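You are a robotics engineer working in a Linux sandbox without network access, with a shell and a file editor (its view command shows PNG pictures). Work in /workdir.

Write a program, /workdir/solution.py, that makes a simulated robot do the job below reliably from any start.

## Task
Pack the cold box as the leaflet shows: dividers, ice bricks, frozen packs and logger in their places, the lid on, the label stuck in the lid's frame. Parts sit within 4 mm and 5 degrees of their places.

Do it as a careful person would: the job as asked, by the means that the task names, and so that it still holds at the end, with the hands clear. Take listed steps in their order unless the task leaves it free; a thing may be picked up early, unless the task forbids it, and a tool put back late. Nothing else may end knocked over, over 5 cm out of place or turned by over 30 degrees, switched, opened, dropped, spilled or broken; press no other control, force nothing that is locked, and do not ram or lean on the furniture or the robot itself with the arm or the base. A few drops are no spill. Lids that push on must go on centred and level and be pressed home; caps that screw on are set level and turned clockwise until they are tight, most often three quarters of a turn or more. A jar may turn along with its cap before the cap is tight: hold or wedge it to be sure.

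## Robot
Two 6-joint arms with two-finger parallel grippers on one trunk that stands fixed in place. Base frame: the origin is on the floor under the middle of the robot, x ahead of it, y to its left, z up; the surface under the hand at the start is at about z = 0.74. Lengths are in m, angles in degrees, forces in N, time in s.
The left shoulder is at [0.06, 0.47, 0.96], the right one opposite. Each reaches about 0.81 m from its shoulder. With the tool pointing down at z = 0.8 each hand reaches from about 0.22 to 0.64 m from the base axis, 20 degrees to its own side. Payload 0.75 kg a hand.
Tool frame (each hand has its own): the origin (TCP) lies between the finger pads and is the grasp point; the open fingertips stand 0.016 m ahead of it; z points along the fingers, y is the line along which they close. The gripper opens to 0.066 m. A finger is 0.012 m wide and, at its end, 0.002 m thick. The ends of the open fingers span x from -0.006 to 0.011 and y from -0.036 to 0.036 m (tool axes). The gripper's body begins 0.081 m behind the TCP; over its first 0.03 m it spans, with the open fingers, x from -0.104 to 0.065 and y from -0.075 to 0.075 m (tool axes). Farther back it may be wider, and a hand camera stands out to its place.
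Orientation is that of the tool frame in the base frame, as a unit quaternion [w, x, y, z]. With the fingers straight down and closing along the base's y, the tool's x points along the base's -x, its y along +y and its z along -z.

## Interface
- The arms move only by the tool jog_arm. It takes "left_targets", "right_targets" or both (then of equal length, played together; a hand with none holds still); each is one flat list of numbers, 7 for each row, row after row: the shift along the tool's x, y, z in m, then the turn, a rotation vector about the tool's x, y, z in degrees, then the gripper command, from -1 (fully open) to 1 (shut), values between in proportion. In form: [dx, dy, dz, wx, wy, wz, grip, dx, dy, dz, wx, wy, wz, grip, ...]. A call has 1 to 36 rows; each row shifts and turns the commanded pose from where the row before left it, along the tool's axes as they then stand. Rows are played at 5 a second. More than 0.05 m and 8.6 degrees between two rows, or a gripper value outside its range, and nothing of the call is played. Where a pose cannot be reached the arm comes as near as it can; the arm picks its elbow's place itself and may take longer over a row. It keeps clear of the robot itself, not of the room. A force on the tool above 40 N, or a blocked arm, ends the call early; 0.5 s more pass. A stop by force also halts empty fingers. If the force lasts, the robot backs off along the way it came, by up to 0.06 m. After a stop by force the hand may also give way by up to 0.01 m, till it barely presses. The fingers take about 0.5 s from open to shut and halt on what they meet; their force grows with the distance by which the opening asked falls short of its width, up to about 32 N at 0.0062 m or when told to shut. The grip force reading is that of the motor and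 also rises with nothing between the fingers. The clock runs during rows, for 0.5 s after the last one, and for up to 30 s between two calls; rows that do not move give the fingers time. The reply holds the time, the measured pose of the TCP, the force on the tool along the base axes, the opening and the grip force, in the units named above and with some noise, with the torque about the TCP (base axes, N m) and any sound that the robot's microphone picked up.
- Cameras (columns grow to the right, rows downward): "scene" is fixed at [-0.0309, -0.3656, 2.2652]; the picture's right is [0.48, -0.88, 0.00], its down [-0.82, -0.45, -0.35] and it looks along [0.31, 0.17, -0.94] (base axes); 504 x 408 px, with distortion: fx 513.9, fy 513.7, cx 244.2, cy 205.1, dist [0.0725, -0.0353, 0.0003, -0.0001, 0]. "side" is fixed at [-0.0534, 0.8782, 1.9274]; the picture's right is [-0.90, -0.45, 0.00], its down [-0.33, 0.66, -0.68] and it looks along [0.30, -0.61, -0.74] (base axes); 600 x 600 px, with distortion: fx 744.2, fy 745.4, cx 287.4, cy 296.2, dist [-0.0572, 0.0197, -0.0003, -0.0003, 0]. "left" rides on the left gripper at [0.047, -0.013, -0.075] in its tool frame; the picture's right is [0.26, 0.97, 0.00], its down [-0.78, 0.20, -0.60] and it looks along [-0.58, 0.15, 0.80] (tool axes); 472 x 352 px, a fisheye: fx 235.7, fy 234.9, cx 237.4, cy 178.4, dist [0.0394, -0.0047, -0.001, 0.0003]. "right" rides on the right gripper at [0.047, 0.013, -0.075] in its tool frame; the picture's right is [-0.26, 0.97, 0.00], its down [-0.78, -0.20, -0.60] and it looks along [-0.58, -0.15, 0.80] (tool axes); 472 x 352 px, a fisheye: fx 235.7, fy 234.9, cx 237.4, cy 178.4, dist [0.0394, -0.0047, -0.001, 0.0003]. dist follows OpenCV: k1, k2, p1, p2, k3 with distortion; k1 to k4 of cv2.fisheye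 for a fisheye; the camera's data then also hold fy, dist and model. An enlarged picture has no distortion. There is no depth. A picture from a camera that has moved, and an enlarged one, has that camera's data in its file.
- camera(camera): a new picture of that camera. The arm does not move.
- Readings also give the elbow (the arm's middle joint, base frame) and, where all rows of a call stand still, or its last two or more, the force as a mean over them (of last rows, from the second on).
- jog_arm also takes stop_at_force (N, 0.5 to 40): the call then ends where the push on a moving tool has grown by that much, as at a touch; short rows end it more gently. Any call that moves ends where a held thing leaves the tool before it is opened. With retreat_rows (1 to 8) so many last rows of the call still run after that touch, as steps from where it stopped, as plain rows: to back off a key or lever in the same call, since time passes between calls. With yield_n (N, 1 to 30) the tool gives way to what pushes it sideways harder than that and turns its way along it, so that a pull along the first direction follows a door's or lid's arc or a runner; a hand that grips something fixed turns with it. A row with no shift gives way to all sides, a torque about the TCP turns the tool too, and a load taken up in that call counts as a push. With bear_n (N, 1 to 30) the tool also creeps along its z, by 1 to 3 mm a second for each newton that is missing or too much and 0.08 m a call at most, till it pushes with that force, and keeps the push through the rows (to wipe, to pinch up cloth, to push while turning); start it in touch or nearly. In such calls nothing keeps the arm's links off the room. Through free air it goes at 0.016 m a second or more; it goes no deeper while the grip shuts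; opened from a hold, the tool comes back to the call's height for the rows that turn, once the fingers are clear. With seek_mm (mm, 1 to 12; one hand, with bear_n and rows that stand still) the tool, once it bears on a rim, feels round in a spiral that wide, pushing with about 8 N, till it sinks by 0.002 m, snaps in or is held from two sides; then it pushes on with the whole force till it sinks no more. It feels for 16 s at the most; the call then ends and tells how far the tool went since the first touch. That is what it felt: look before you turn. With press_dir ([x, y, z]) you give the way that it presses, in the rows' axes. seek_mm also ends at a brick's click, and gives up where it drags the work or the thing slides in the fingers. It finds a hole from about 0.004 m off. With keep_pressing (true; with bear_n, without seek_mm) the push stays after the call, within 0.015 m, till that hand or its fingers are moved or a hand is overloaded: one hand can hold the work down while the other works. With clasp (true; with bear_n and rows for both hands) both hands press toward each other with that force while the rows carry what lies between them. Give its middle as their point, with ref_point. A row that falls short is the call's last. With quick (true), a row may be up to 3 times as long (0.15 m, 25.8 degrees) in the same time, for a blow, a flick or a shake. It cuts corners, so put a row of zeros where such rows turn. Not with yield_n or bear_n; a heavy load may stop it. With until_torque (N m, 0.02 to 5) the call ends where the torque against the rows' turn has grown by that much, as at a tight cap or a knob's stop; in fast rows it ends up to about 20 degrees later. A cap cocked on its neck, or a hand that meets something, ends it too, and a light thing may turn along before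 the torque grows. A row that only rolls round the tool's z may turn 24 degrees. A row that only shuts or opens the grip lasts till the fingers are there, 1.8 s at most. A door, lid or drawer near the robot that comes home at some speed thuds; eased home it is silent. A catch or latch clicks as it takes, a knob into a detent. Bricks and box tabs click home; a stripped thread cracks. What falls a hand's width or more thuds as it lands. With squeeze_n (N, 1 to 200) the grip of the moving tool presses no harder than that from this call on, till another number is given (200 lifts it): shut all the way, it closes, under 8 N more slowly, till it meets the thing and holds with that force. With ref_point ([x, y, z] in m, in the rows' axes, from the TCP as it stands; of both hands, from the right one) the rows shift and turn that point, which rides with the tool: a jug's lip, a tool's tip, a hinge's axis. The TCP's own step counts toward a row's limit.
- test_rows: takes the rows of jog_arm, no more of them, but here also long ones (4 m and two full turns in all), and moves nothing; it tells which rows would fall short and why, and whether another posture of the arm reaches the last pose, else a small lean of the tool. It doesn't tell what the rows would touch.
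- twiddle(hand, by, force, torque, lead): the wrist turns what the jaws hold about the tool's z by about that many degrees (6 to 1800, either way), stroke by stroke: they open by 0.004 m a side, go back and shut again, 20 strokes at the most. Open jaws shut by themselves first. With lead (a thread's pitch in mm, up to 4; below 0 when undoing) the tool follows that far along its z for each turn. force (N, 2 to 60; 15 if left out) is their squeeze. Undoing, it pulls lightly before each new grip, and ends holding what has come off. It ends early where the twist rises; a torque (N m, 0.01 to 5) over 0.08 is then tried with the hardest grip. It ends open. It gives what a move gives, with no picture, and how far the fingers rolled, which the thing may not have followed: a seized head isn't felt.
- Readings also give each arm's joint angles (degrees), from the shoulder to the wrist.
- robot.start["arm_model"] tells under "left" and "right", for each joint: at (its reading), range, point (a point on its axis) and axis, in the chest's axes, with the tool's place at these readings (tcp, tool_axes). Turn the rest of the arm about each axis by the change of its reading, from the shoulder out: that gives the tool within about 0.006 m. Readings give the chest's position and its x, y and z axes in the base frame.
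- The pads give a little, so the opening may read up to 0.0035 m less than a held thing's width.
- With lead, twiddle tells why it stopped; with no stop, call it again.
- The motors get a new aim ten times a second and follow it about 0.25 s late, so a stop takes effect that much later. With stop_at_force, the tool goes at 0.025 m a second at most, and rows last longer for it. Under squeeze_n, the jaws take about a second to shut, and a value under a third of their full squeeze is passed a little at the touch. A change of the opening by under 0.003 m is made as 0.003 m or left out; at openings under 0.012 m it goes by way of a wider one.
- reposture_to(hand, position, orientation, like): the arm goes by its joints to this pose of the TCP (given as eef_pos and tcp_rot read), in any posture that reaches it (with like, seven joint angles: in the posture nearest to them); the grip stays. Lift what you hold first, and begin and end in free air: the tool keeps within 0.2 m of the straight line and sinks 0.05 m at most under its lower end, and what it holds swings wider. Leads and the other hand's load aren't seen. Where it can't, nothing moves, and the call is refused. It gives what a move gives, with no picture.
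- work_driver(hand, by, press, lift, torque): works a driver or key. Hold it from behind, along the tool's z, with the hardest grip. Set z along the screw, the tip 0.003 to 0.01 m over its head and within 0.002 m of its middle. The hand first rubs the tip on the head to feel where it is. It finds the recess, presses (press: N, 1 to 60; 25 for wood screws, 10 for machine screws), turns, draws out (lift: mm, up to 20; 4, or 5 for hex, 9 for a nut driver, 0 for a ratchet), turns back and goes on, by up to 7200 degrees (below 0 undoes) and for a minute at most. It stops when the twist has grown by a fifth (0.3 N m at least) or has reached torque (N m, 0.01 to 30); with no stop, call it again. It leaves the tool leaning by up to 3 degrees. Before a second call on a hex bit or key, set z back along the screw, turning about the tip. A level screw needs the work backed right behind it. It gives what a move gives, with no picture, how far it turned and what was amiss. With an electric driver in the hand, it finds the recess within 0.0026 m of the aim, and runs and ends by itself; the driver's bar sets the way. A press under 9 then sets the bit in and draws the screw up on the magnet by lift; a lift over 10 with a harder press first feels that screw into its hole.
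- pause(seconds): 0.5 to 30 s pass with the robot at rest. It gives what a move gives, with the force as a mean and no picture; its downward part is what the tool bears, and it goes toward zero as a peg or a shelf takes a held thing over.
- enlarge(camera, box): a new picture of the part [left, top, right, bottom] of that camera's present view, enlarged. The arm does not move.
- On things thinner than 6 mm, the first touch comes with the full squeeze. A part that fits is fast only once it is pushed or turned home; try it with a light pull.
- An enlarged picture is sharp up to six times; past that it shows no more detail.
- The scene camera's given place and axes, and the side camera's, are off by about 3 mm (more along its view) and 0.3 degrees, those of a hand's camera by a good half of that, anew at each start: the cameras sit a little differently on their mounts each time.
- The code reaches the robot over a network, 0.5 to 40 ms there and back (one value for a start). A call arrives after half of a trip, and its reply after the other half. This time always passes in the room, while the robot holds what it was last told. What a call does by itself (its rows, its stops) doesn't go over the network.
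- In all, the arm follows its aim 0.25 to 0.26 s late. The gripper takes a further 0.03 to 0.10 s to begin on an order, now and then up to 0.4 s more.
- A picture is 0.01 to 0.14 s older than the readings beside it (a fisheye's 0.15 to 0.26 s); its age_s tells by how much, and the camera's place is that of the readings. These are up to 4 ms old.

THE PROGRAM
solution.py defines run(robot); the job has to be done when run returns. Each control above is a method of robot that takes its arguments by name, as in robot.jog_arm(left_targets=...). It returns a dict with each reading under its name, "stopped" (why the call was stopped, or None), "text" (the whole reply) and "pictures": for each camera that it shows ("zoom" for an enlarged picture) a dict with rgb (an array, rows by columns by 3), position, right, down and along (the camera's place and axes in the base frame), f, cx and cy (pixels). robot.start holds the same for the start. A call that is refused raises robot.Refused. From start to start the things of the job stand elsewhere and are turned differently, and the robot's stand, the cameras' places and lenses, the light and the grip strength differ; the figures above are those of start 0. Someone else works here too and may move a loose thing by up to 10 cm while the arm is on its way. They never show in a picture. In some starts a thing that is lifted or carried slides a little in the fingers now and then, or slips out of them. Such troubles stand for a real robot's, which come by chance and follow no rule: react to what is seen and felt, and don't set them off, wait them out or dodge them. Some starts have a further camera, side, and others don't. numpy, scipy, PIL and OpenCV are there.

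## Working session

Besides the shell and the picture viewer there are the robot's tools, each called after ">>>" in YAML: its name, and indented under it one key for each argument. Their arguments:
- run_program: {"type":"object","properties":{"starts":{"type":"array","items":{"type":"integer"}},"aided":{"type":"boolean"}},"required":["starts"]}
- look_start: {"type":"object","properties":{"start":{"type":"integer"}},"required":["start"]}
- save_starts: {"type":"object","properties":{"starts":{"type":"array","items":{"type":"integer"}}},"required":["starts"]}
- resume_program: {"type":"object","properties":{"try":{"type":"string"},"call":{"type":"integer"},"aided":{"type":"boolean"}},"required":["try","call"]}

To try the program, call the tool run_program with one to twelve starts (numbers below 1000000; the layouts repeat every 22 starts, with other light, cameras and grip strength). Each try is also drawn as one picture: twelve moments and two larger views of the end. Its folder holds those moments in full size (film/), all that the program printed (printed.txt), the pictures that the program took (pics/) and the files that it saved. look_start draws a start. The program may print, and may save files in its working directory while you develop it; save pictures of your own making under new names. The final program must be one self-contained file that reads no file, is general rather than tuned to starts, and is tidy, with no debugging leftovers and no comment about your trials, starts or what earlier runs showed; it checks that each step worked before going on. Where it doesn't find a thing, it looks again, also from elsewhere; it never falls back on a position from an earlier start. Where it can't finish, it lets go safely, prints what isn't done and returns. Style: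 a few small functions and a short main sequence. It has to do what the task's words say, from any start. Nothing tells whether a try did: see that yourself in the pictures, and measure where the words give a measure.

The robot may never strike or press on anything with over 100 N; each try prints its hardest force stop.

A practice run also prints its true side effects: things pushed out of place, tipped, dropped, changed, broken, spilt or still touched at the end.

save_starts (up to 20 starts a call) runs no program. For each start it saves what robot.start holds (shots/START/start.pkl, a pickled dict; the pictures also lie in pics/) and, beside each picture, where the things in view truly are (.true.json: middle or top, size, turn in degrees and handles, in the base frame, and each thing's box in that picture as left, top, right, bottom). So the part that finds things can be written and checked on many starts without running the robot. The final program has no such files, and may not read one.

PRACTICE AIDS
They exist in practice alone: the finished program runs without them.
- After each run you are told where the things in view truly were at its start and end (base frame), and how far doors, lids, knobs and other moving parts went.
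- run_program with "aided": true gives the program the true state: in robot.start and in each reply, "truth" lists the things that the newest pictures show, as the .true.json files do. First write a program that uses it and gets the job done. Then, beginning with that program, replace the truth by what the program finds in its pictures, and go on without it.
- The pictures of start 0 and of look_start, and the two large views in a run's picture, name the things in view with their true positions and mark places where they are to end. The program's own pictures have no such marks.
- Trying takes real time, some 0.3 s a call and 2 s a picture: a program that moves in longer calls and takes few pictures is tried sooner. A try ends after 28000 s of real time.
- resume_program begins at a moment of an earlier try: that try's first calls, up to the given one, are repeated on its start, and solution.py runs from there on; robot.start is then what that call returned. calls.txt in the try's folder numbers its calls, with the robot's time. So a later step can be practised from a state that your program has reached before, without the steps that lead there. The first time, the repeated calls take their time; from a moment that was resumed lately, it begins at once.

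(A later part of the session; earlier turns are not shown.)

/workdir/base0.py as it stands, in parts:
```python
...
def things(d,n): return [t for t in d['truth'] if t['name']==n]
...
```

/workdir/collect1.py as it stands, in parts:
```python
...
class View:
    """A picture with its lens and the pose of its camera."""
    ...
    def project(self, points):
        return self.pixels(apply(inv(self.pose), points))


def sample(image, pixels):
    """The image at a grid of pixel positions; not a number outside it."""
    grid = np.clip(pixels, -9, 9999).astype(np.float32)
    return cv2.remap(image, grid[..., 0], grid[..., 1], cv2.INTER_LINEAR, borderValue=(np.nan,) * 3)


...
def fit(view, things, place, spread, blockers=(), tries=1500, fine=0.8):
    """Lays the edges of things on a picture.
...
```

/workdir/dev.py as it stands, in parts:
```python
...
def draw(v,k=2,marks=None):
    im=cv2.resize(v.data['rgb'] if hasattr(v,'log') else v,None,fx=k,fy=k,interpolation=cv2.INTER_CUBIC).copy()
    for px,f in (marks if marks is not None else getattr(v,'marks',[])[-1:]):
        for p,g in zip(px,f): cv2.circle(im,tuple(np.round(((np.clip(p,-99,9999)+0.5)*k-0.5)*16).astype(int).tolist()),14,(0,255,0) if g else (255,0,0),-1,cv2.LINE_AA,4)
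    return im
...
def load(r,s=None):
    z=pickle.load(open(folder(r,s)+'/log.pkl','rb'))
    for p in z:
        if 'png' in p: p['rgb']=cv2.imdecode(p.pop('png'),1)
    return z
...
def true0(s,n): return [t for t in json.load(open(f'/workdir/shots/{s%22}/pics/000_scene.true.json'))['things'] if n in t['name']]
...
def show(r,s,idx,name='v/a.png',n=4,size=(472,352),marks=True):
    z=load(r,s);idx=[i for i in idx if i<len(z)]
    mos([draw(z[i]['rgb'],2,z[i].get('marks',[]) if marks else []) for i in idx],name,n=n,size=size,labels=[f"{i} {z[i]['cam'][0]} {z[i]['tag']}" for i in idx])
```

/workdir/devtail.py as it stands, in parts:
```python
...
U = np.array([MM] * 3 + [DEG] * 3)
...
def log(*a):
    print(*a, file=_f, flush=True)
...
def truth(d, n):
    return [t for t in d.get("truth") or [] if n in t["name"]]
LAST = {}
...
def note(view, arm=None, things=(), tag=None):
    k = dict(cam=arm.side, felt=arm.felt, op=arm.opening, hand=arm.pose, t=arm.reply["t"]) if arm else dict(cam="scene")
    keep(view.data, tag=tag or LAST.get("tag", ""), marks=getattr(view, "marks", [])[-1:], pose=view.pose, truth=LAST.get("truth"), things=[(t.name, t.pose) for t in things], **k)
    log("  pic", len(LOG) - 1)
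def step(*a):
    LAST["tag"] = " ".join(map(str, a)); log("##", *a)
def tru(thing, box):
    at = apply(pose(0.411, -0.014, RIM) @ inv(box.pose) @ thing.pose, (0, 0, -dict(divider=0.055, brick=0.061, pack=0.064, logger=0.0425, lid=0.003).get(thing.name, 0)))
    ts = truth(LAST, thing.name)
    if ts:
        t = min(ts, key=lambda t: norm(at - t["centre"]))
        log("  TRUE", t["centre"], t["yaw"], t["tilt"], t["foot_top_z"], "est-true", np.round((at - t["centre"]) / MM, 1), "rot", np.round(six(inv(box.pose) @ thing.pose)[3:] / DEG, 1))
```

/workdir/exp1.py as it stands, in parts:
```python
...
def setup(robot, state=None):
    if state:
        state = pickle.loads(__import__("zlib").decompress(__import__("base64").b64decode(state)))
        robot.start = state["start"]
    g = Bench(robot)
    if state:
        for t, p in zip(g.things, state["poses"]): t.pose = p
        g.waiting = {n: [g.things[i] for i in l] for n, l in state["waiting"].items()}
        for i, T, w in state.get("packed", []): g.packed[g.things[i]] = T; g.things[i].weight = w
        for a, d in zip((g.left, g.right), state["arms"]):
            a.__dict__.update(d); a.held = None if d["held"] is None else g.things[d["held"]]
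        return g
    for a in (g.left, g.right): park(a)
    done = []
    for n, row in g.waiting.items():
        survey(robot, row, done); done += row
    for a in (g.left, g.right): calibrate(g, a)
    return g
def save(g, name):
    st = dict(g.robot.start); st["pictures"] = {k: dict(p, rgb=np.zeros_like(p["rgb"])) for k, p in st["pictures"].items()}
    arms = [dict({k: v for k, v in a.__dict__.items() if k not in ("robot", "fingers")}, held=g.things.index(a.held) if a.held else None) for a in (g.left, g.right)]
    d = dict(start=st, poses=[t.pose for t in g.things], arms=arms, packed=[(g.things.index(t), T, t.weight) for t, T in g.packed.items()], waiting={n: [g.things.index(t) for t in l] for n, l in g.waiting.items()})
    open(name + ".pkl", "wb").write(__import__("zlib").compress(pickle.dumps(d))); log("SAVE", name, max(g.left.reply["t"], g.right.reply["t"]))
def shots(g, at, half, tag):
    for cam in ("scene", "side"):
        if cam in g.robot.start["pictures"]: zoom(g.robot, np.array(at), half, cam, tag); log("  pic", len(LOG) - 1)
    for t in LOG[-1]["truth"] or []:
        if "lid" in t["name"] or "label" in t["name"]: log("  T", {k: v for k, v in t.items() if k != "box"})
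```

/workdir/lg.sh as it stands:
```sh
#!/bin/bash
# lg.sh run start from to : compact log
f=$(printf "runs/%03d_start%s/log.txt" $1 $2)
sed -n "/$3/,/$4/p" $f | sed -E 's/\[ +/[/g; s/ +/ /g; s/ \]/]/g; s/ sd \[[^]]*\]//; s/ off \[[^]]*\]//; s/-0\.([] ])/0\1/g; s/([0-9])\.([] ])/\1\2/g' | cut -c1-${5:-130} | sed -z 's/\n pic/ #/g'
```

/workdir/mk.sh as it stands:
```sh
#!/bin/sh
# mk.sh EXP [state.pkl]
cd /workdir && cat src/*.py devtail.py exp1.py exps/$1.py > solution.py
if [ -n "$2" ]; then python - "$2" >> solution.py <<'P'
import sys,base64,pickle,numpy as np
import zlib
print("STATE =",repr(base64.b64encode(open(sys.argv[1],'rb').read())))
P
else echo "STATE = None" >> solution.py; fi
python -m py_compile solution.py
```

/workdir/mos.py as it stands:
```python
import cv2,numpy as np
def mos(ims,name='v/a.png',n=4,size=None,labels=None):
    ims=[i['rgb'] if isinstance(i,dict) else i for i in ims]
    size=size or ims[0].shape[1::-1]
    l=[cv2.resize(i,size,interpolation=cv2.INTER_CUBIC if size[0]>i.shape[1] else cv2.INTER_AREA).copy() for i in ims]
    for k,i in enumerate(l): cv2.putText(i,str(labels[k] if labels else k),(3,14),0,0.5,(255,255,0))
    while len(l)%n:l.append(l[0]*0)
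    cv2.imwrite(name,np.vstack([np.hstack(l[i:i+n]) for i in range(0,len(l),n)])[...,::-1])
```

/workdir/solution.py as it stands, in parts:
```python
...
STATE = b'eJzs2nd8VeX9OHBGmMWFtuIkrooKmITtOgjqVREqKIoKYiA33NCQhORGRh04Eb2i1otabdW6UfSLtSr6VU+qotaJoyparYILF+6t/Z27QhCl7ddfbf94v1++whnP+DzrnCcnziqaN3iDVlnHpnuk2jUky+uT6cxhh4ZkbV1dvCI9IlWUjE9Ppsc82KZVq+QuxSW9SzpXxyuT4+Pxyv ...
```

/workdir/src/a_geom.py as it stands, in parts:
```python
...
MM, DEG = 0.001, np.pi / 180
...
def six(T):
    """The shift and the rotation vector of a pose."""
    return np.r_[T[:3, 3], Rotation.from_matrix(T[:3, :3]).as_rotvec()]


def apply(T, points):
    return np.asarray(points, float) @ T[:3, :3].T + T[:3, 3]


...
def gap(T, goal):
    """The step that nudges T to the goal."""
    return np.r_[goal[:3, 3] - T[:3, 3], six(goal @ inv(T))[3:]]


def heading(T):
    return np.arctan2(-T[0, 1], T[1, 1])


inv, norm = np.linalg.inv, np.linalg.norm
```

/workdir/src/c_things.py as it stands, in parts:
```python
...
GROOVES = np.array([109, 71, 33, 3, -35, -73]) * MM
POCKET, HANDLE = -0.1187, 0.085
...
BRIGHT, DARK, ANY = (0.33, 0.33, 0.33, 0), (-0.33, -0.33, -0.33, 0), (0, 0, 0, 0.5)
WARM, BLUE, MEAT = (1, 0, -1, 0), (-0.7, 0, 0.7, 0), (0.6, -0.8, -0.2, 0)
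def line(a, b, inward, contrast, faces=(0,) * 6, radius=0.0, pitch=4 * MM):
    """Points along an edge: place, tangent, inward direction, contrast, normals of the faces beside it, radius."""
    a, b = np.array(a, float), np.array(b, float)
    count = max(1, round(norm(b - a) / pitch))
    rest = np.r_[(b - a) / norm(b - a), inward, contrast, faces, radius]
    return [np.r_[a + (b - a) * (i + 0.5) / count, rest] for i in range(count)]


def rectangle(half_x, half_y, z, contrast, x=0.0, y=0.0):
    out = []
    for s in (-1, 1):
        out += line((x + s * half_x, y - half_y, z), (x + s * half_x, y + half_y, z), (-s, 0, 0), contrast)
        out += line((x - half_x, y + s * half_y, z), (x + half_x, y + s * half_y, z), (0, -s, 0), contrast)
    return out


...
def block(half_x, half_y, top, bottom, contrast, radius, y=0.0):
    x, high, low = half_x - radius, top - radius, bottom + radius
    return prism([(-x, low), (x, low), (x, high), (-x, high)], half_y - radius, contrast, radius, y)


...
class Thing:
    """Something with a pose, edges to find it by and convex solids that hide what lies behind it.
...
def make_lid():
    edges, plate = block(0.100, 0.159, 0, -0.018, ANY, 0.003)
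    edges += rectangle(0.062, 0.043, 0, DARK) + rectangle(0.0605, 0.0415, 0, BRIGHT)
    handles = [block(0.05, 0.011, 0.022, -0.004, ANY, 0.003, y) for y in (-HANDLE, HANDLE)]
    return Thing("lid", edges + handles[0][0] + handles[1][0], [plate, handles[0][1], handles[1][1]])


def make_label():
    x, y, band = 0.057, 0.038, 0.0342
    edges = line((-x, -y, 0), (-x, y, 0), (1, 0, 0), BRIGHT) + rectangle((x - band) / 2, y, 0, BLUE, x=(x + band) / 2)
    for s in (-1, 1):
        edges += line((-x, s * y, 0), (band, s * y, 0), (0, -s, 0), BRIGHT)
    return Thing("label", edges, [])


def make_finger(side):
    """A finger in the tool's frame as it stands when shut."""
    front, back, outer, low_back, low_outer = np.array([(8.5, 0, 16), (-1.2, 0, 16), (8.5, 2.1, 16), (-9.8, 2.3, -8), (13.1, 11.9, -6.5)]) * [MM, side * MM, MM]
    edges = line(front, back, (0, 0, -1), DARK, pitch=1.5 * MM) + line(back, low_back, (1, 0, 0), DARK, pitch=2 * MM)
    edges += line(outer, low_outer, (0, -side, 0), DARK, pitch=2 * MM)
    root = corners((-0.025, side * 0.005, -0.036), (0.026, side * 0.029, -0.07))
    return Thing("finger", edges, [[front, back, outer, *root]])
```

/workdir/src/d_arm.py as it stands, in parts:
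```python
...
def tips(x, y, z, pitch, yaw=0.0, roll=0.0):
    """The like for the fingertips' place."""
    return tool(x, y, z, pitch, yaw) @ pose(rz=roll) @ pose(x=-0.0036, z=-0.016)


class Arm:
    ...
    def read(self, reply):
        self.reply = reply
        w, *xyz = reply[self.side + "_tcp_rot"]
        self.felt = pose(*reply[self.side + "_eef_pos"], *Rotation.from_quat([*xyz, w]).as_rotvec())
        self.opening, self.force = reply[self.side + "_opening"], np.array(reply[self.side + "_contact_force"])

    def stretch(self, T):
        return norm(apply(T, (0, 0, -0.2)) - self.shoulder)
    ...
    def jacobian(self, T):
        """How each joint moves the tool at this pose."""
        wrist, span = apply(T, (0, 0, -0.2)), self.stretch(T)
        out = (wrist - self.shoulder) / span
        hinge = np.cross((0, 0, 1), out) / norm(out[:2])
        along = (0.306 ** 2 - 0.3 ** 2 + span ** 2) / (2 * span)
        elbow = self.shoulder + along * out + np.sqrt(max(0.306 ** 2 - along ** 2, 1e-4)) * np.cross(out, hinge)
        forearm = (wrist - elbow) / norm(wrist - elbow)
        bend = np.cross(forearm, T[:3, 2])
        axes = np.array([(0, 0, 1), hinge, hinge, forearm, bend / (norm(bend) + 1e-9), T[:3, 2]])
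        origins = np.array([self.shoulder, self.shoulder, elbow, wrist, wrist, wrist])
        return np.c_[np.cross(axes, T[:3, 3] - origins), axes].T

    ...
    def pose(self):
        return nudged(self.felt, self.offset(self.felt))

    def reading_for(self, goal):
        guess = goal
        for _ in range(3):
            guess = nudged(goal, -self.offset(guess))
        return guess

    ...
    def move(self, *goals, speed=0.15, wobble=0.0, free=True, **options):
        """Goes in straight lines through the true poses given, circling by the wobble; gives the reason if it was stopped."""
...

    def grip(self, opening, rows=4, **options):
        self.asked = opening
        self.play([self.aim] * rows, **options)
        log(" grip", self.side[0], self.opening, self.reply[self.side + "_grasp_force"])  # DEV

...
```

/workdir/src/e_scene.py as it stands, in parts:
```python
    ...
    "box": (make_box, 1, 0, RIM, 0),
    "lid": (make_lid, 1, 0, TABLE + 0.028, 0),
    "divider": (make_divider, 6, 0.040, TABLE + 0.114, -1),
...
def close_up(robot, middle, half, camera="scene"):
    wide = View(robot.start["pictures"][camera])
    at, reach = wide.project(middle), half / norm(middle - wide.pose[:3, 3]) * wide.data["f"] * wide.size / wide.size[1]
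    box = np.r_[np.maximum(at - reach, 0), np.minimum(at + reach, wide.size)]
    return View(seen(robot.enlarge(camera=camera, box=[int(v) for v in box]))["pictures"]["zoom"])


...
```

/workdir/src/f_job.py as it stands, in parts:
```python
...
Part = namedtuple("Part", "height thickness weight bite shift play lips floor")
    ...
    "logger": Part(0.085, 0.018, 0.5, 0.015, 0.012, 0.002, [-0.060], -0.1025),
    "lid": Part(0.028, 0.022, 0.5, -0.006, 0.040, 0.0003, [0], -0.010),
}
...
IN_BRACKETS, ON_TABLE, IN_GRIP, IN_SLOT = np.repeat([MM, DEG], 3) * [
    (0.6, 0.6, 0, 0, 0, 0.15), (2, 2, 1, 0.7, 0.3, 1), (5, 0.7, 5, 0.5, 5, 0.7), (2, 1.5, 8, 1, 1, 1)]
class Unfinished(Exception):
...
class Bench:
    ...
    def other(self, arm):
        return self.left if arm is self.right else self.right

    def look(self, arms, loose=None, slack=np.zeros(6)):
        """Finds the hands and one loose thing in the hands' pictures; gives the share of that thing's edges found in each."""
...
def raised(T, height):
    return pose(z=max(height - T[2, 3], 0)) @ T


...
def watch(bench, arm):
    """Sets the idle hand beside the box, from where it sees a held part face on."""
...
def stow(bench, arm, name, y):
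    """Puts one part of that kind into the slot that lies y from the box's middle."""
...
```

View /workdir/v/a.png

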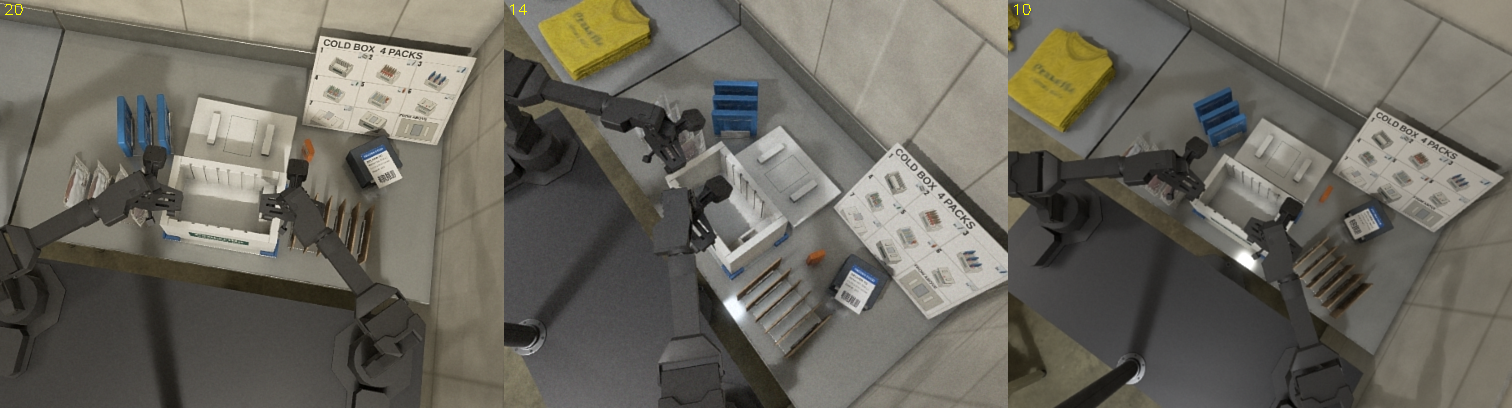

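```bash
cd /workdir && python - <<'E'
p='src/c_things.py';s=open(p).read()
s=s.replace("block(0.100, 0.159, 0, -0.018, ANY, 0.003)","block(0.100, 0.159, 0, -0.020, ANY, 0.003)").replace("block(0.05, 0.011, 0.022, -0.004","block(0.05, 0.011, 0.020, -0.004")
a=s.index("def make_label");b=s.index("def make_finger")
s=s[:a]+'''def make_label():
    x, y, band = 0.057, 0.038, 0.0342
    edges = line((-x, -y, 0), (-x, y, 0), (1, 0, 0), BRIGHT) + rectangle((x - band) / 2, y, 0, BLUE, x=(x + band) / 2)
    for s in (-1, 1):
        edges += line((-x, s * y, 0), (band, s * y, 0), (0, -s, 0), BRIGHT)
    return Thing("label", edges, [])


def make_band():
    """The blue band at the label's far end, which is all of it that stands out on the lid."""
    return Thing("band", [edge for edge in make_label().edges if tuple(edge[9:13]) == BLUE], [])


'''+s[b:]
open(p,'w').write(s)
p='src/e_scene.py';s=open(p).read()
s=s.replace("TABLE + 0.028","TABLE + 0.030");open(p,'w').write(s)
p='src/f_job.py';s=open(p).read()
s=s.replace('Part(0.028, 0.022, 0.5, -0.006,','Part(0.030, 0.022, 0.5, -0.005,');open(p,'w').write(s)
p='devtail.py';s=open(p).read()
s=s.replace("lid=0.003","lid=0.005");open(p,'w').write(s)
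p='src/d_arm.py';s=open(p).read()
s=s.replace('''    def grip(self''','''    def reposture(self, goal, like):
        self.aim = self.reading_for(goal)
        turn = np.roll(Rotation.from_matrix(self.aim[:3, :3]).as_quat(), 1)
        self.read(self.robot.reposture_to(hand=self.side, position=self.aim[:3, 3].tolist(), orientation=turn.tolist(), like=like))
        log(" repost", gap(self.aim, self.felt) / U, self.reply[self.side + "_joint angles"], self.reply["stopped"], self.reply["text"][-300:])  # DEV

    def grip(self''')
open(p,'w').write(s)
E
cat > src/g_label.py <<'E'


# ---------------------------------------------------------------- the label

FAR_END, FREE_LENGTH = 0.057, 0.102


def pinch(x, z, slope, swing):
    """The tool's pose in the label's frame, with one finger above the label and one below it."""
    return pose(x, 0, z, ry=slope * DEG) @ tips(0, 0, 0, 90 * DEG, swing, -90 * DEG)


def peel(bench, arm, label, swing):
    """Takes the label off its dispenser by the end that stands out; tells whether it was there."""
    arm.asked = 0.02
    above = raised(label.pose @ pinch(-0.04, 0, 0, swing), 1.04)
    arm.reposture(above, like=[15, 10, 0, 120, 0, -45, -90])
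    for x, z in (-0.08, 0.04), (-0.068, 0.008):
        arm.move(label.pose @ pinch(x, z, 30, swing), speed=0.1)
        share = bench.look([arm], label, ON_TABLE)[0]
    if share < 0.6:
        arm.move(above)
        return False
    arm.move(label.pose @ pinch(-0.062, 0.004, 28, swing), label.pose @ pinch(-0.042, 0.002, 28, swing), speed=0.03)
    arm.grip(0)
    arm.move(*[label.pose @ pinch(-0.04, z, slope, swing) for z, slope in ((0.012, 26), (0.03, 20), (0.06, 10))], speed=0.03, free=False)
    arm.move(above)
    return True


def sight_label(bench, lid, slope):
    """The pose in the lid's frame that the label takes once it lies flat, or None if the scene camera does not show it."""
    view, band = close_up(bench.robot, lid.pose[:3, 3], 0.11), make_band()
    camera = inv(lid.pose) @ view.pose

    def flat(u):
        return pose(FAR_END + u[3], u[4], rz=u[5])

    def place(u):
        view.pose = lid.pose @ pose(u[0], u[1], rz=u[2]) @ camera
        band.pose = lid.pose @ flat(u) @ pose(z=0.5 * MM, ry=slope * (1 + u[6])) @ pose(x=-FAR_END)

    u, _, scores = fit(view, [lid, band], place, [2 * MM, 2 * MM, 0.5 * DEG, 4 * MM, 4 * MM, 2 * DEG, 0.2], fine=1.0)
    log("  sight", np.round(u[:6] / U[[0, 1, 3, 0, 1, 3]], 1), u[6], scores, [(t["centre"], t["yaw"], t["foot_top_z"]) for n in ("lid", "label") for t in truth(LAST, n)]); note(view, None, [lid], "sight")  # DEV
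    return flat(u) @ pose(x=-FAR_END) if scores[1][0] > 0.5 else None


def is_near(T, shift, turn):
    return norm(T[:2, 3]) < shift and abs(heading(T)) < turn


def lay(bench, arm, lid, swing):
    """Lays the held label in the lid's frame, far end first; tells whether the hand had it."""
    def arc(*angles):
        return [lid.pose @ aim @ pinch(FAR_END - FREE_LENGTH * np.cos(a * DEG), FREE_LENGTH * np.sin(a * DEG),
                                       np.interp(a, (5, 15, 40), (28, 20, 12)), swing) for a in angles]

    aim = np.eye(4)
    arm.move(lid.pose @ pinch(-0.04, 0.115, 0, swing), *arc(40))
    bench.look([bench.other(arm), arm])
    for remaining in range(5, -1, -1):
        arm.move(*arc(30, 22, 15), speed=0.025, free=False)
        miss = sight_label(bench, lid, 10 * DEG)
        if miss is None:
            return False
        if is_near(miss, 1.3 * MM, 1.2 * DEG) or not remaining:
            break
        lifted, aim = arc(25, 38), inv(pose(*0.8 * six(miss))) @ aim
        arm.move(*lifted, *arc(40), speed=0.04)
    arm.move(*arc(10, 5), speed=0.02, free=False)
    sight_label(bench, lid, 0)  # DEV
    return True


def dab(arm, lid, x):
    """Presses the fingertips on the lid, x ahead of its middle."""
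    over, onto = (lid.pose @ tips(x, 0, z, 25 * DEG, -90 * arm.sign * DEG) for z in (0.018, -0.012))
    arm.asked = 0
    arm.move(raised(arm.pose, over[2, 3]), raised(over, arm.pose[2, 3] - 0.05), over, speed=0.08)
    arm.move(onto, speed=0.02, free=False)


def stick_label(bench):
    step("label")  # DEV
    holder, presser = bench.right, bench.left
    lid, label = bench.things[1], bench.things[-1]
    for arm in presser, holder:
        watch(bench, arm)
    swing = np.clip(10 * DEG - heading(label.pose), -15 * DEG, 25 * DEG)
    if not (peel(bench, holder, label, swing) and lay(bench, holder, lid, swing)):
        raise Unfinished("label")
    for x in 0.047, 0.028, 0.009:
        dab(presser, lid, x)
    holder.grip(0.004)
    holder.move(lid.pose @ pinch(-0.075, 0.012, 28, swing), speed=0.015, free=False)
    holder.move(lid.pose @ pose(y=-0.1) @ pinch(-0.13, 0.1, 10, swing))
    for x in -0.009, -0.028, -0.047:
        dab(presser, lid, x)
    watch(bench, presser)
    miss = sight_label(bench, lid, 0)
    if miss is None or not is_near(miss, 4 * MM, 5 * DEG):
        raise Unfinished("the label does not lie in the lid's frame")
E
cat > exps/lab4.py <<'E'
def main(robot):
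    g = setup(robot, STATE)
    g.packed[g.things[1]] = pose(z=0.020)
    stick_label(g)
E
./mk.sh lab4 runs/016_start0/lid.pkl
```

```text
(no output)
```

>>> resume_program:
  try: "016_start0"
  call: 358
  aided: true

```text
start 0: the program crashed; ended at 834 s after 6 calls; force stops 0; side effects: none; picture: runs/018_start0/film.png
truly, at the start (base frame, m): card divider middle [0.36, -0.284, 0.799], turned -84.0 degrees; card divider middle [0.364, -0.324, 0.799], turned -84.0 degrees; card divider middle [0.368, -0.364, 0.799], turned -84.0 degrees; card divider middle [0.373, -0.403, 0.799], turned -84.0 degrees; card divider middle [0.377, -0.443, 0.799], turned -84.0 degrees; card divider middle [0.381, -0.483, 0.799], turned -84.0 degrees; ice brick middle [0.571, 0.321, 0.805], turned -86.0 degrees; ice brick middle [0.575, 0.263, 0.805], turned -86.0 degrees; ice brick middle [0.579, 0.205, 0.805], turned -86.0 degrees; frozen portion pack middle [0.345, 0.434, 0.808], turned -69.0 degrees; frozen portion pack middle [0.364, 0.373, 0.808], turned -69.0 degrees; frozen portion pack middle [0.383, 0.311, 0.808], turned -69.0 degrees; frozen portion pack middle [0.402, 0.25, 0.808], turned -69.0 degrees; temperature logger middle [0.597, -0.278, 0.782], turned -83.0 degrees; cold box lid middle [0.655, -0.019, 0.765], turned -86.0 degrees; shipping label middle [0.566, -0.388, 0.815], turned -84.0 degrees
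truly, at the end (base frame, m): card divider middle [0.409, 0.057, 0.818], turned -90.0 degrees; card divider middle [0.41, 0.019, 0.818], turned -90.0 degrees; card divider middle [0.409, -0.087, 0.818], turned -90.0 degrees; card divider middle [0.41, -0.049, 0.818], turned -90.0 degrees; ice brick middle [0.412, -0.102, 0.824], turned -91.0 degrees; ice brick middle [0.41, 0.111, 0.824], turned -90.0 degrees; ice brick middle [0.408, 0.003, 0.824], turned -90.0 degrees; frozen portion pack middle [0.411, 0.078, 0.827], turned -85.0 degrees; frozen portion pack middle [0.412, 0.04, 0.827], turned -87.0 degrees; frozen portion pack middle [0.412, -0.029, 0.827], turned -87.0 degrees; frozen portion pack middle [0.411, -0.066, 0.827], turned -87.0 degrees; temperature logger middle [0.41, -0.133, 0.845], turned -92.0 degrees; cold box lid middle [0.411, -0.015, 0.92], turned -90.0 degrees; shipping label middle [0.566, -0.388, 0.815], turned -84.0 degrees; label feeder middle [0.591, -0.385, 0.777], turned -84.0 degrees; divider rack middle [0.369, -0.378, 0.76], turned -85.0 degrees
Traceback (most recent call last):
  File "solution.py", line 977, in run
    try: main(robot)
         ~~~~^^^^^^^
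  File "solution.py", line 1011, in main
    stick_label(g)
    ~~~~~~~~~~~^^^
  File "solution.py", line 927, in stick_label
    raise Unfinished("label")
<run_path>.Unfinished: label
```

```bash
cd /workdir && ./lg.sh 18 0 "## label" "zzz" 250 | sed -E 's/np.float64\(([0-9.]{3,4})[0-9]*\)/\1/g'
```

```text
## label
 repost [1.725 -2.246 -9.302 -0.607 1.519 -0.391] [9.0, -1.9, 0.0, 140.5, 2.6, -45.3, -88.1] None wrist_torque: [-0.07, 0.19, -0.03]
right_opening: 0.066
right_grasp_force: 0.1
right_joint angles: [9.0, -1.9, 0.0, 140.5, 2.6, -45.3, -88.1]
right_elbow: [0.1091, -0.4618, 1.2621]
chest position: [-0.0, -0.0001, 0.9599]
chest axes: [[1.0, 0.0, 0.0], [0.0, 1.0, 0.0], [0.0, 0.0, 1.0]]
stops so far: 1
 mv r 829.8 [0.461 -0.397 0.857] miss [-3.9 -0.1 -6.6 -0.1 0.9 0.2] F [-1.1 0.1 4.6] 0.0201
 see r 0.19 [-0.5 1.1 -0.1 -0.1 0 -0.6] box [404.5 -17.4 0.2] li0.62/13 la0.19/20 # 0
 loc r [2 -0.8 2.5 0.2 -0.5 -0.1]
 TRUE [0.566, -0.388, 0.815] -84.0 0 [0.814, 0.816] est-true [-2.2 2.5 -0.1] rot [-0.1 0 5]
 mv r 831.3 [0.475 -0.395 0.828] miss [-1.5 -1.7 -3 -0.2 0.9 -0.2] F [-5 -1.7 5.1] 0.0201
 see r 0.43 [-0.7 0.1 -1 0.3 0.1 0.3] box [404.5 -17.4 0.2] la0.43/46 # 1
 loc r [1.4 0 3.2 0 -0.7 -0.1]
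 TRUE [0.566, -0.388, 0.815] -84.0 0 [0.814, 0.816] est-true [-2.9 2.5 -1.1] rot [0.2 0.1 5.3]
 mv r 834.2 [0.501 -0.391 1.034] miss [-1.9 1.4 -5.9 -0.3 0.5 0.5] F [-1.5 2 -5.9] 0.0201
```

```bash
cd /workdir && grep loc runs/018_start0/log.txt; python -c "
from dev import *
show(18,0,[0,1],n=2,size=(600,450))"
```

```text
  loc r [ 2.  -0.8  2.5  0.2 -0.5 -0.1] sd [1.3 1.3 0.9 0.2 0.4 0.3] off [ 8.5  8.   9.5 -2.1 -3.1  3.9]
  loc r [ 1.4  0.   3.2  0.  -0.7 -0.1] sd [1.4 1.3 0.9 0.3 0.3 0.3] off [ 9.9  9.1 11.6 -2.1 -3.7  3.8]
```

View /workdir/v/a.png

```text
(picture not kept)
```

```bash
cd /workdir && python - <<'E'
p='src/d_arm.py';s=open(p).read()
s=s.replace('''np.array(reply[self.side + "_contact_force"])
''','''np.array(reply[self.side + "_contact_force"])
        self.flip = np.copysign(1, reply[self.side + "_joint angles"][5])
''')
s=s.replace("bend = np.cross(forearm, T[:3, 2])","bend = self.flip * np.cross(forearm, T[:3, 2])")
s=s.replace('''        self.aim = self.reading_for(goal)
        turn''','''        self.flip = np.sign(like[5])
        self.aim = self.reading_for(goal)
        turn''').replace(', self.reply["text"][-300:])',')')
open(p,'w').write(s)
p='exp1.py';s=open(p).read()
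s=s.replace("a.__dict__.update(d);","a.__dict__.update(d); a.read(a.reply);");open(p,'w').write(s)
E
./mk.sh lab4 runs/016_start0/lid.pkl
```

```text
(no output)
```

>>> resume_program:
  try: "016_start0"
  call: 358
  aided: true

```text
start 0: the program ran to its end; ended at 912 s after 43 calls; force stops 0; side effects: none; picture: runs/019_start0/film.png
truly, at the start (base frame, m): card divider middle [0.36, -0.284, 0.799], turned -84.0 degrees; card divider middle [0.364, -0.324, 0.799], turned -84.0 degrees; card divider middle [0.368, -0.364, 0.799], turned -84.0 degrees; card divider middle [0.373, -0.403, 0.799], turned -84.0 degrees; card divider middle [0.377, -0.443, 0.799], turned -84.0 degrees; card divider middle [0.381, -0.483, 0.799], turned -84.0 degrees; ice brick middle [0.571, 0.321, 0.805], turned -86.0 degrees; ice brick middle [0.575, 0.263, 0.805], turned -86.0 degrees; ice brick middle [0.579, 0.205, 0.805], turned -86.0 degrees; frozen portion pack middle [0.345, 0.434, 0.808], turned -69.0 degrees; frozen portion pack middle [0.364, 0.373, 0.808], turned -69.0 degrees; frozen portion pack middle [0.383, 0.311, 0.808], turned -69.0 degrees; frozen portion pack middle [0.402, 0.25, 0.808], turned -69.0 degrees; temperature logger middle [0.597, -0.278, 0.782], turned -83.0 degrees; cold box lid middle [0.655, -0.019, 0.765], turned -86.0 degrees; shipping label middle [0.566, -0.388, 0.815], turned -84.0 degrees
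truly, at the end (base frame, m): cold box lid middle [0.41, -0.016, 0.92], turned -90.0 degrees; shipping label middle [0.404, -0.013, 0.925], turned -90.0 degrees; cold box middle [0.411, -0.015, 0.823], turned -90.0 degrees; pack rack middle [0.375, 0.338, 0.772], turned -73.0 degrees; brick rack middle [0.575, 0.263, 0.76], turned -86.0 degrees; divider rack middle [0.369, -0.378, 0.76], turned -85.0 degrees
```

```bash
cd /workdir && sed -i 's/^sed -n "\/$3\/,\/$4\/p" $f | /sed -n "\/$3\/,\/$4\/p" $f | sed -E "s\/np.float64\\(([0-9.]{3,4})[0-9.]*\\)\/\\1\/g" | /' lg.sh; ./lg.sh 19 0 "## label" "zzz" 250
```

```text
## label
 repost [1.107 -1.6 -8.283 -0.334 1.252 -0.391] [9.1, -2.0, 0.0, 140.7, 2.6, -49.6, -88.2] None
 mv r 829.9 [0.461 -0.397 0.856] miss [-4.3 -0.2 -7.3 -0.1 1.1 0.1] F [-5.5 0.2 3.3] 0.0201
 see r 0.98 [0.3 -1.3 1.1 0.5 -0.3 -0.2] box [404.5 -17.4 0.2] bo1.00/21 li0.68/15 la0.98/106 # 0
 loc r [-0.7 0.7 -0.2 0.5 0.6 0.2]
 TRUE [0.566, -0.388, 0.815] -84.0 0 [0.814, 0.816] est-true [-1.2 0.2 1.1] rot [0.5 -0.2 5.4]
 mv r 831.2 [0.476 -0.398 0.829] miss [-1.3 -1.6 -2.7 0 0.5 -0.2] F [-6.4 -1.1 5.9] 0.0201
 see r 0.96 [0.1 -0.4 0.1 0.1 -0.2 0.2] box [404.5 -17.3 0.2] bo1.00/11 la0.96/101 # 1
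 loc r [0.2 -0.1 1.3 0.3 0.2 0]
 TRUE [0.566, -0.388, 0.815] -84.0 0 [0.814, 0.816] est-true [-1.1 -0.3 1.2] rot [0.6 -0.4 5.6]
 mv r 833.6 [0.502 -0.393 0.824] miss [-1 1.1 -1.3 -0.3 0.2 0.2] F [-6 0.4 5] 0.0201
 grip r 0.0 32.2
 mv r 838.3 [0.504 -0.397 0.878] miss [1 -1.8 -0.3 0 0.4 -0.5] F [3.7 -0.6 1.9] 0.0
 mv r 840.4 [0.502 -0.394 1.036] miss [-1 -1.6 -4.1 0 0.7 -0.4] F [-2.4 -2.3 -3.9] 0.0
 mv r 845.4 [0.368 -0.017 0.986] miss [0.7 -1.6 -7.7 -1.4 -0.4 0] F [-2.9 -7 0] 0.0
 see l 0.98 None box [404.4 -17.5 0.2] bo0.98/51 li0.76/352 la0.15/9 # 2
 see r 0.5 None box [404.9 -17.2 0.2] li0.90/145 # 3
 loc l [0.5 1.2 -0.8 -0.1 -0.2 0.2]
 loc r [-2.5 -2.1 -1.9 -0.3 0.3 -0.2]
 mv r 848.9 [0.349 -0.015 0.954] miss [1 -0.3 -2.5 -0.4 -0.3 0.1] F [0.3 -0.2 3.1] 0.0
 sight [0.7 -0.5 0.3 5.7 -1 0.1] -0.011606433151317395 [(0.59, 225.), (0.6, 30.0)] [([0.411, -0.015, 0.92], -90.0, [0.895, 0.945]), ([0.418, -0.015, 0.938], -90.0, [0.925, 0.952])] # 4
 mv r 851.6 [0.364 -0.015 0.988] miss [0.5 -1.1 -6.3 -0.9 0 0.1] F [-0.1 -6 -1.2] 0.0
 mv r 854.7 [0.345 -0.014 0.958] miss [1.3 0.2 0.8 -0.1 -0.6 0.1] F [1.3 1.5 3.5] 0.0
 sight [1.3 -0.6 0.1 4.8 0 -0.1] 0.06126014151990586 [(0.66, 252.), (0.96, 48.0)] [([0.411, -0.015, 0.92], -90.0, [0.895, 0.945]), ([0.414, -0.014, 0.94], -90.0, [0.925, 0.955])] # 5
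 mv r 857.2 [0.36 -0.013 0.992] miss [0.1 0.7 -2.4 -0.2 -0.2 0.1] F [3 11.7 -3.3] 0.0
 mv r 860.6 [0.34 -0.015 0.956] miss [0.2 -0.9 -1.2 -0.1 0 -0.2] F [-0.6 -1.7 1.7] 0.0
 sight [1.3 -0.5 0.2 0.1 -1.9 -0.4] -0.01346506636038074 [(0.65, 250.), (0.58, 29.0)] [([0.411, -0.015, 0.92], -90.0, [0.895, 0.945]), ([0.409, -0.015, 0.939], -91.0, [0.925, 0.953])] # 6
 mv r 863.1 [0.358 -0.013 0.988] miss [-1.1 0.1 -5.6 -0.6 0.2 0.1] F [0.5 3.3 -4.7] 0.0
 mv r 866.2 [0.341 -0.014 0.96] miss [1.1 -0.8 3 0.4 -0.3 -0.3] F [0.3 0.2 2.7] 0.0
 sight [1.3 -0.6 0.2 0.7 -0.2 -0.2] 0.0035914079211944653 [(0.64, 246.), (0.58, 29.0)] [([0.411, -0.015, 0.92], -90.0, [0.895, 0.945]), ([0.409, -0.014, 0.941], -90.0, [0.925, 0.957])] # 7
 mv r 868.6 [0.338 -0.013 0.946] miss [0.3 0.7 4.7 0.2 -0.9 0.3] F [-1.6 -1.7 -1.5] 0.0
 sight [2 -0.5 0.3 -1.5 3.1 0.3] 0.0 [(0.66, 254.), (0.6, 30.0)] [([0.41, -0.015, 0.92], -90.0, [0.895, 0.945]), ([0.406, -0.012, 0.934], -90.0, [0.925, 0.942])] # 8
 mv l 875.5 [0.455 -0.012 0.951] miss [3.3 1.6 -8.1 0.7 0 0.1] F [9.5 -10 2.8] 0.0
 mv l 877.8 [0.455 -0.013 0.945] miss [2.9 0.3 15.9 -0.7 -0.9 0.1] F [10 -8.7 8.9] 0.0
 mv l 879.6 [0.434 -0.013 0.956] miss [0.8 0.8 -3.5 0.4 0.4 -0.1] F [5.1 -3.7 -1.8] 0.0
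 mv l 882.1 [0.435 -0.014 0.945] miss [2.2 -0.8 16.4 -1.3 -0.9 0.3] F [6.6 -6.6 10.8] 0.0
 mv l 883.9 [0.414 -0.015 0.962] miss [0.5 -1.3 2.6 0 -0.3 0] F [10.6 -11 1.4] 0.0
 mv l 886.8 [0.414 -0.015 0.946] miss [0.1 -1.4 16.6 -1.2 -0.7 0.2] F [0.6 2.6 12.1] 0.0
 grip r 0.004 0.1
 mv r 891.1 [0.316 -0.017 0.944] miss [0.2 -2.2 -0.7 0.1 0 -0.4] F [1.1 7.4 -3.6] 0.004
 mv r 893.3 [0.259 -0.118 1.031] miss [-0.2 -2.3 3.2 0.4 -0.6 -0.1] F [0.7 9.9 -2.6] 0.004
 mv l 895.0 [0.396 -0.014 0.961] miss [0.4 -0.5 1.5 0.1 -0.3 -0.2] F [8 -8.9 1.5] 0.0
 mv l 898.0 [0.397 -0.016 0.946] miss [0.7 -1.9 16.7 -1.5 -0.7 0.1] F [2.1 -1 14.7] 0.0
 mv l 899.7 [0.376 -0.015 0.96] miss [-1 -1.2 1 -0.2 -0.2 -0.3] F [7.7 -10.2 0.6] 0.0
 mv l 902.6 [0.376 -0.016 0.946] miss [-0.6 -2 16.6 -1.5 -0.7 -0.2] F [1.9 -1.5 13.6] 0.0
 mv l 904.4 [0.357 -0.014 0.958] miss [-0.9 0 -0.6 0.2 -0.2 0.1] F [3.8 -5.8 -1.1] 0.0
 mv l 907.1 [0.358 -0.015 0.945] miss [0.2 -1.5 16 -1.1 -0.7 0.2] F [2.5 -2.1 14] 0.0
 mv l 911.5 [0.403 0.255 1.076] miss [-0.6 1.8 1.2 -1.1 0.4 0.3] F [9.6 -2.8 1.7] 0.066
 see l 0.96 None box [405.1 -17.5 0.1] bo0.96/48 li0.80/392 # 9
 loc l [-0.8 1.5 -2.1 0.2 0.1 0.1]
 sight [2.5 0 0.2 -1.3 3 0] 0.0 [(0.68, 260.), (0.6, 30.0)] [([0.41, -0.016, 0.92], -90.0, [0.895, 0.945]), ([0.404, -0.013, 0.925], -90.0, [0.925, 0.925])] # 10
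```

```bash
cd /workdir && python -c "
from dev import *
z=load(19,0)
mos([draw(z[i]['rgb'],3,z[i]['marks'])[200:1000,300:1300] for i in (4,5,7,10)],'v/a.png',n=2,size=(700,560),labels=['4','5','7','10'])"
```

```text
(no output)
```

View /workdir/v/a.png

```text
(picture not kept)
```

```bash
cd /workdir && cat > t12.py <<'E'
from dev import *
from scipy.signal import find_peaks
def prof(v,P,a,b):
    t=np.linspace(0,1,int(norm(np.subtract(b,a))/0.1)+1);pts=(np.array(a)+t[:,None]*np.subtract(b,a))
    d=np.cross((0,0,1),np.subtract(b,a));d=d/norm(d)
    p=np.mean([np.exp(sample(v.log,v.project(apply(P,(pts+k*d)*MM))[None])[0]) for k in range(-2,3)],0).mean(1)
    g=np.convolve(np.gradient(p),np.ones(5)/5,'same');i=find_peaks(abs(g),height=0.8,distance=6)[0];ax=np.argmax(abs(np.subtract(b,a)))
    return [(round(float(pts[k,ax]),1),round(float(g[k]))) for k in i]
for r,i in ((19,10),(19,5),(16,5)):
    z=load(r,0);p=z[i];v=View(p)
    if 'pose' in p: v.pose=p['pose'];P=p['things'][0][1]
    print(r,i)
    print(' x',prof(v,P,(-110,-35,0),(110,-35,0)))
    print(' y',prof(v,P,(36 if i==10 else 41,-60,0),(36 if i==10 else 41,60,0)))
E
python t12.py; python -c "
from dev import *
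print(true0(0,'label'))"
```

```text
19 10
 x [(-99.1, 2), (-61.0, 1), (-59.8, -5), (-58.4, 5), (32.9, -6), (52.3, 6), (60.7, -12), (62.1, 12), (99.1, -5)]
 y [(-42.6, -12), (-41.2, 12), (-36.4, 1), (-35.4, -10), (40.6, -2), (41.7, 11)]
19 5
 x [(-104.3, -5), (-103.2, 4), (-99.0, 1), (-97.3, 1), (-96.1, 1), (-59.9, -9), (-58.5, 9), (39.7, 1), (40.7, -9), (58.6, 10), (60.5, -12), (62.0, 12), (99.1, -5)]
 y [(-42.8, -12), (-41.4, 11), (-40.2, -1), (-39.5, -1), (-38.6, -1), (-36.3, 1), (39.0, 3), (40.1, -11), (41.5, 11)]
16 5
 x [(-73.4, -1), (-66.8, 1), (-64.0, -1), (-14.6, 2), (-14.0, 2), (-9.3, -2), (-2.3, 1), (25.7, 2), (81.8, -1), (83.8, 7), (97.6, -4)]
 y [(-14.1, 6), (40.7, -7), (42.4, 7)]
[{'name': 'shipping label', 'centre': [0.566, -0.388, 0.815], 'size': [0.076, 0.114, 0.0], 'yaw': -84.0, 'tilt': 0, 'foot_top_z': [0.814, 0.816], 'box': [327, 195, 364, 238]}]
```

```bash
cd /workdir && python - <<'E'
p='src/c_things.py';s=open(p).read()
s=s.replace("rectangle(0.062, 0.043, 0, DARK) + rectangle(0.0605, 0.0415, 0, BRIGHT)","rectangle(0.061, 0.042, 0, DARK) + rectangle(0.0595, 0.0405, 0, BRIGHT)").replace("0.038, 0.0342","0.038, 0.0378")
open(p,'w').write(s)
p='src/g_label.py';s=open(p).read()
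s=s.replace('''        arm.move(*arc(30, 22, 15), speed=0.025, free=False)
        miss = sight_label(bench, lid, 10 * DEG)''','''        arm.move(*arc(30, 20, 11), speed=0.025, free=False)
        miss = sight_label(bench, lid, 5 * DEG)''')
s=s.replace('''    arm.move(*arc(10, 5), speed=0.02, free=False)
    sight_label(bench, lid, 0)  # DEV
''','')
s=s.replace("np.interp(a, (5, 15, 40), (28, 20, 12))","26 - a / 3").replace("0.057, 0.102","0.057, 0.104")
s=s.replace('''    for x in 0.047, 0.028, 0.009:
        dab(presser, lid, x)
''','''    for x in 0.047, 0.028:
        dab(presser, lid, x)
    shots(bench, (0.4, -0.014, 0.93), 0.08, "dab")  # DEV
''').replace("for x in -0.009, -0.028, -0.047:","for x in 0.009, -0.009, -0.028, -0.047:").replace("pinch(-0.075, 0.012, 28, swing)","pinch(-0.078, 0.02, 22, swing)")
s=s.replace('''    holder.grip(0.004)
''','''    holder.grip(0.004)
    shots(bench, (0.4, -0.014, 0.93), 0.08, "open")  # DEV
''')
open(p,'w').write(s)
E
cat > exps/all1.py <<'E'
def main(robot):
    g = setup(robot, STATE)
    for n, a, ys in (("divider", g.right, GROOVES), ("brick", g.left, (-.088, .018, .124)), ("pack", g.left, (-.054, -.016, .052, .09)), ("logger", g.right, [POCKET]), ("lid", g.left if g.things[1].pose[1, 3] > 0 else g.right, [0])):
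        for y in list(ys)[len(ys) - len(g.waiting[n]):]:
            stow(g, a, n, y)
        save(g, n)
    stick_label(g)
E
./mk.sh all1
cat > sm.sh <<'E'
#!/bin/bash
# sm.sh run starts : one line per start with the unusual events
r=$1; shift
for s in "$@"; do f=$(printf "runs/%03d_start%s/log.txt" $r $s); echo -n "$s: "
awk '/^##/{st=$2" "substr($3,1,6)} /RETRY|STOP|EVENT/{printf "[%s: %s] ", st, substr($0,1,90)} END{print "last " st}' $f; done
E
chmod +x sm.sh
```

```text
(no output)
```

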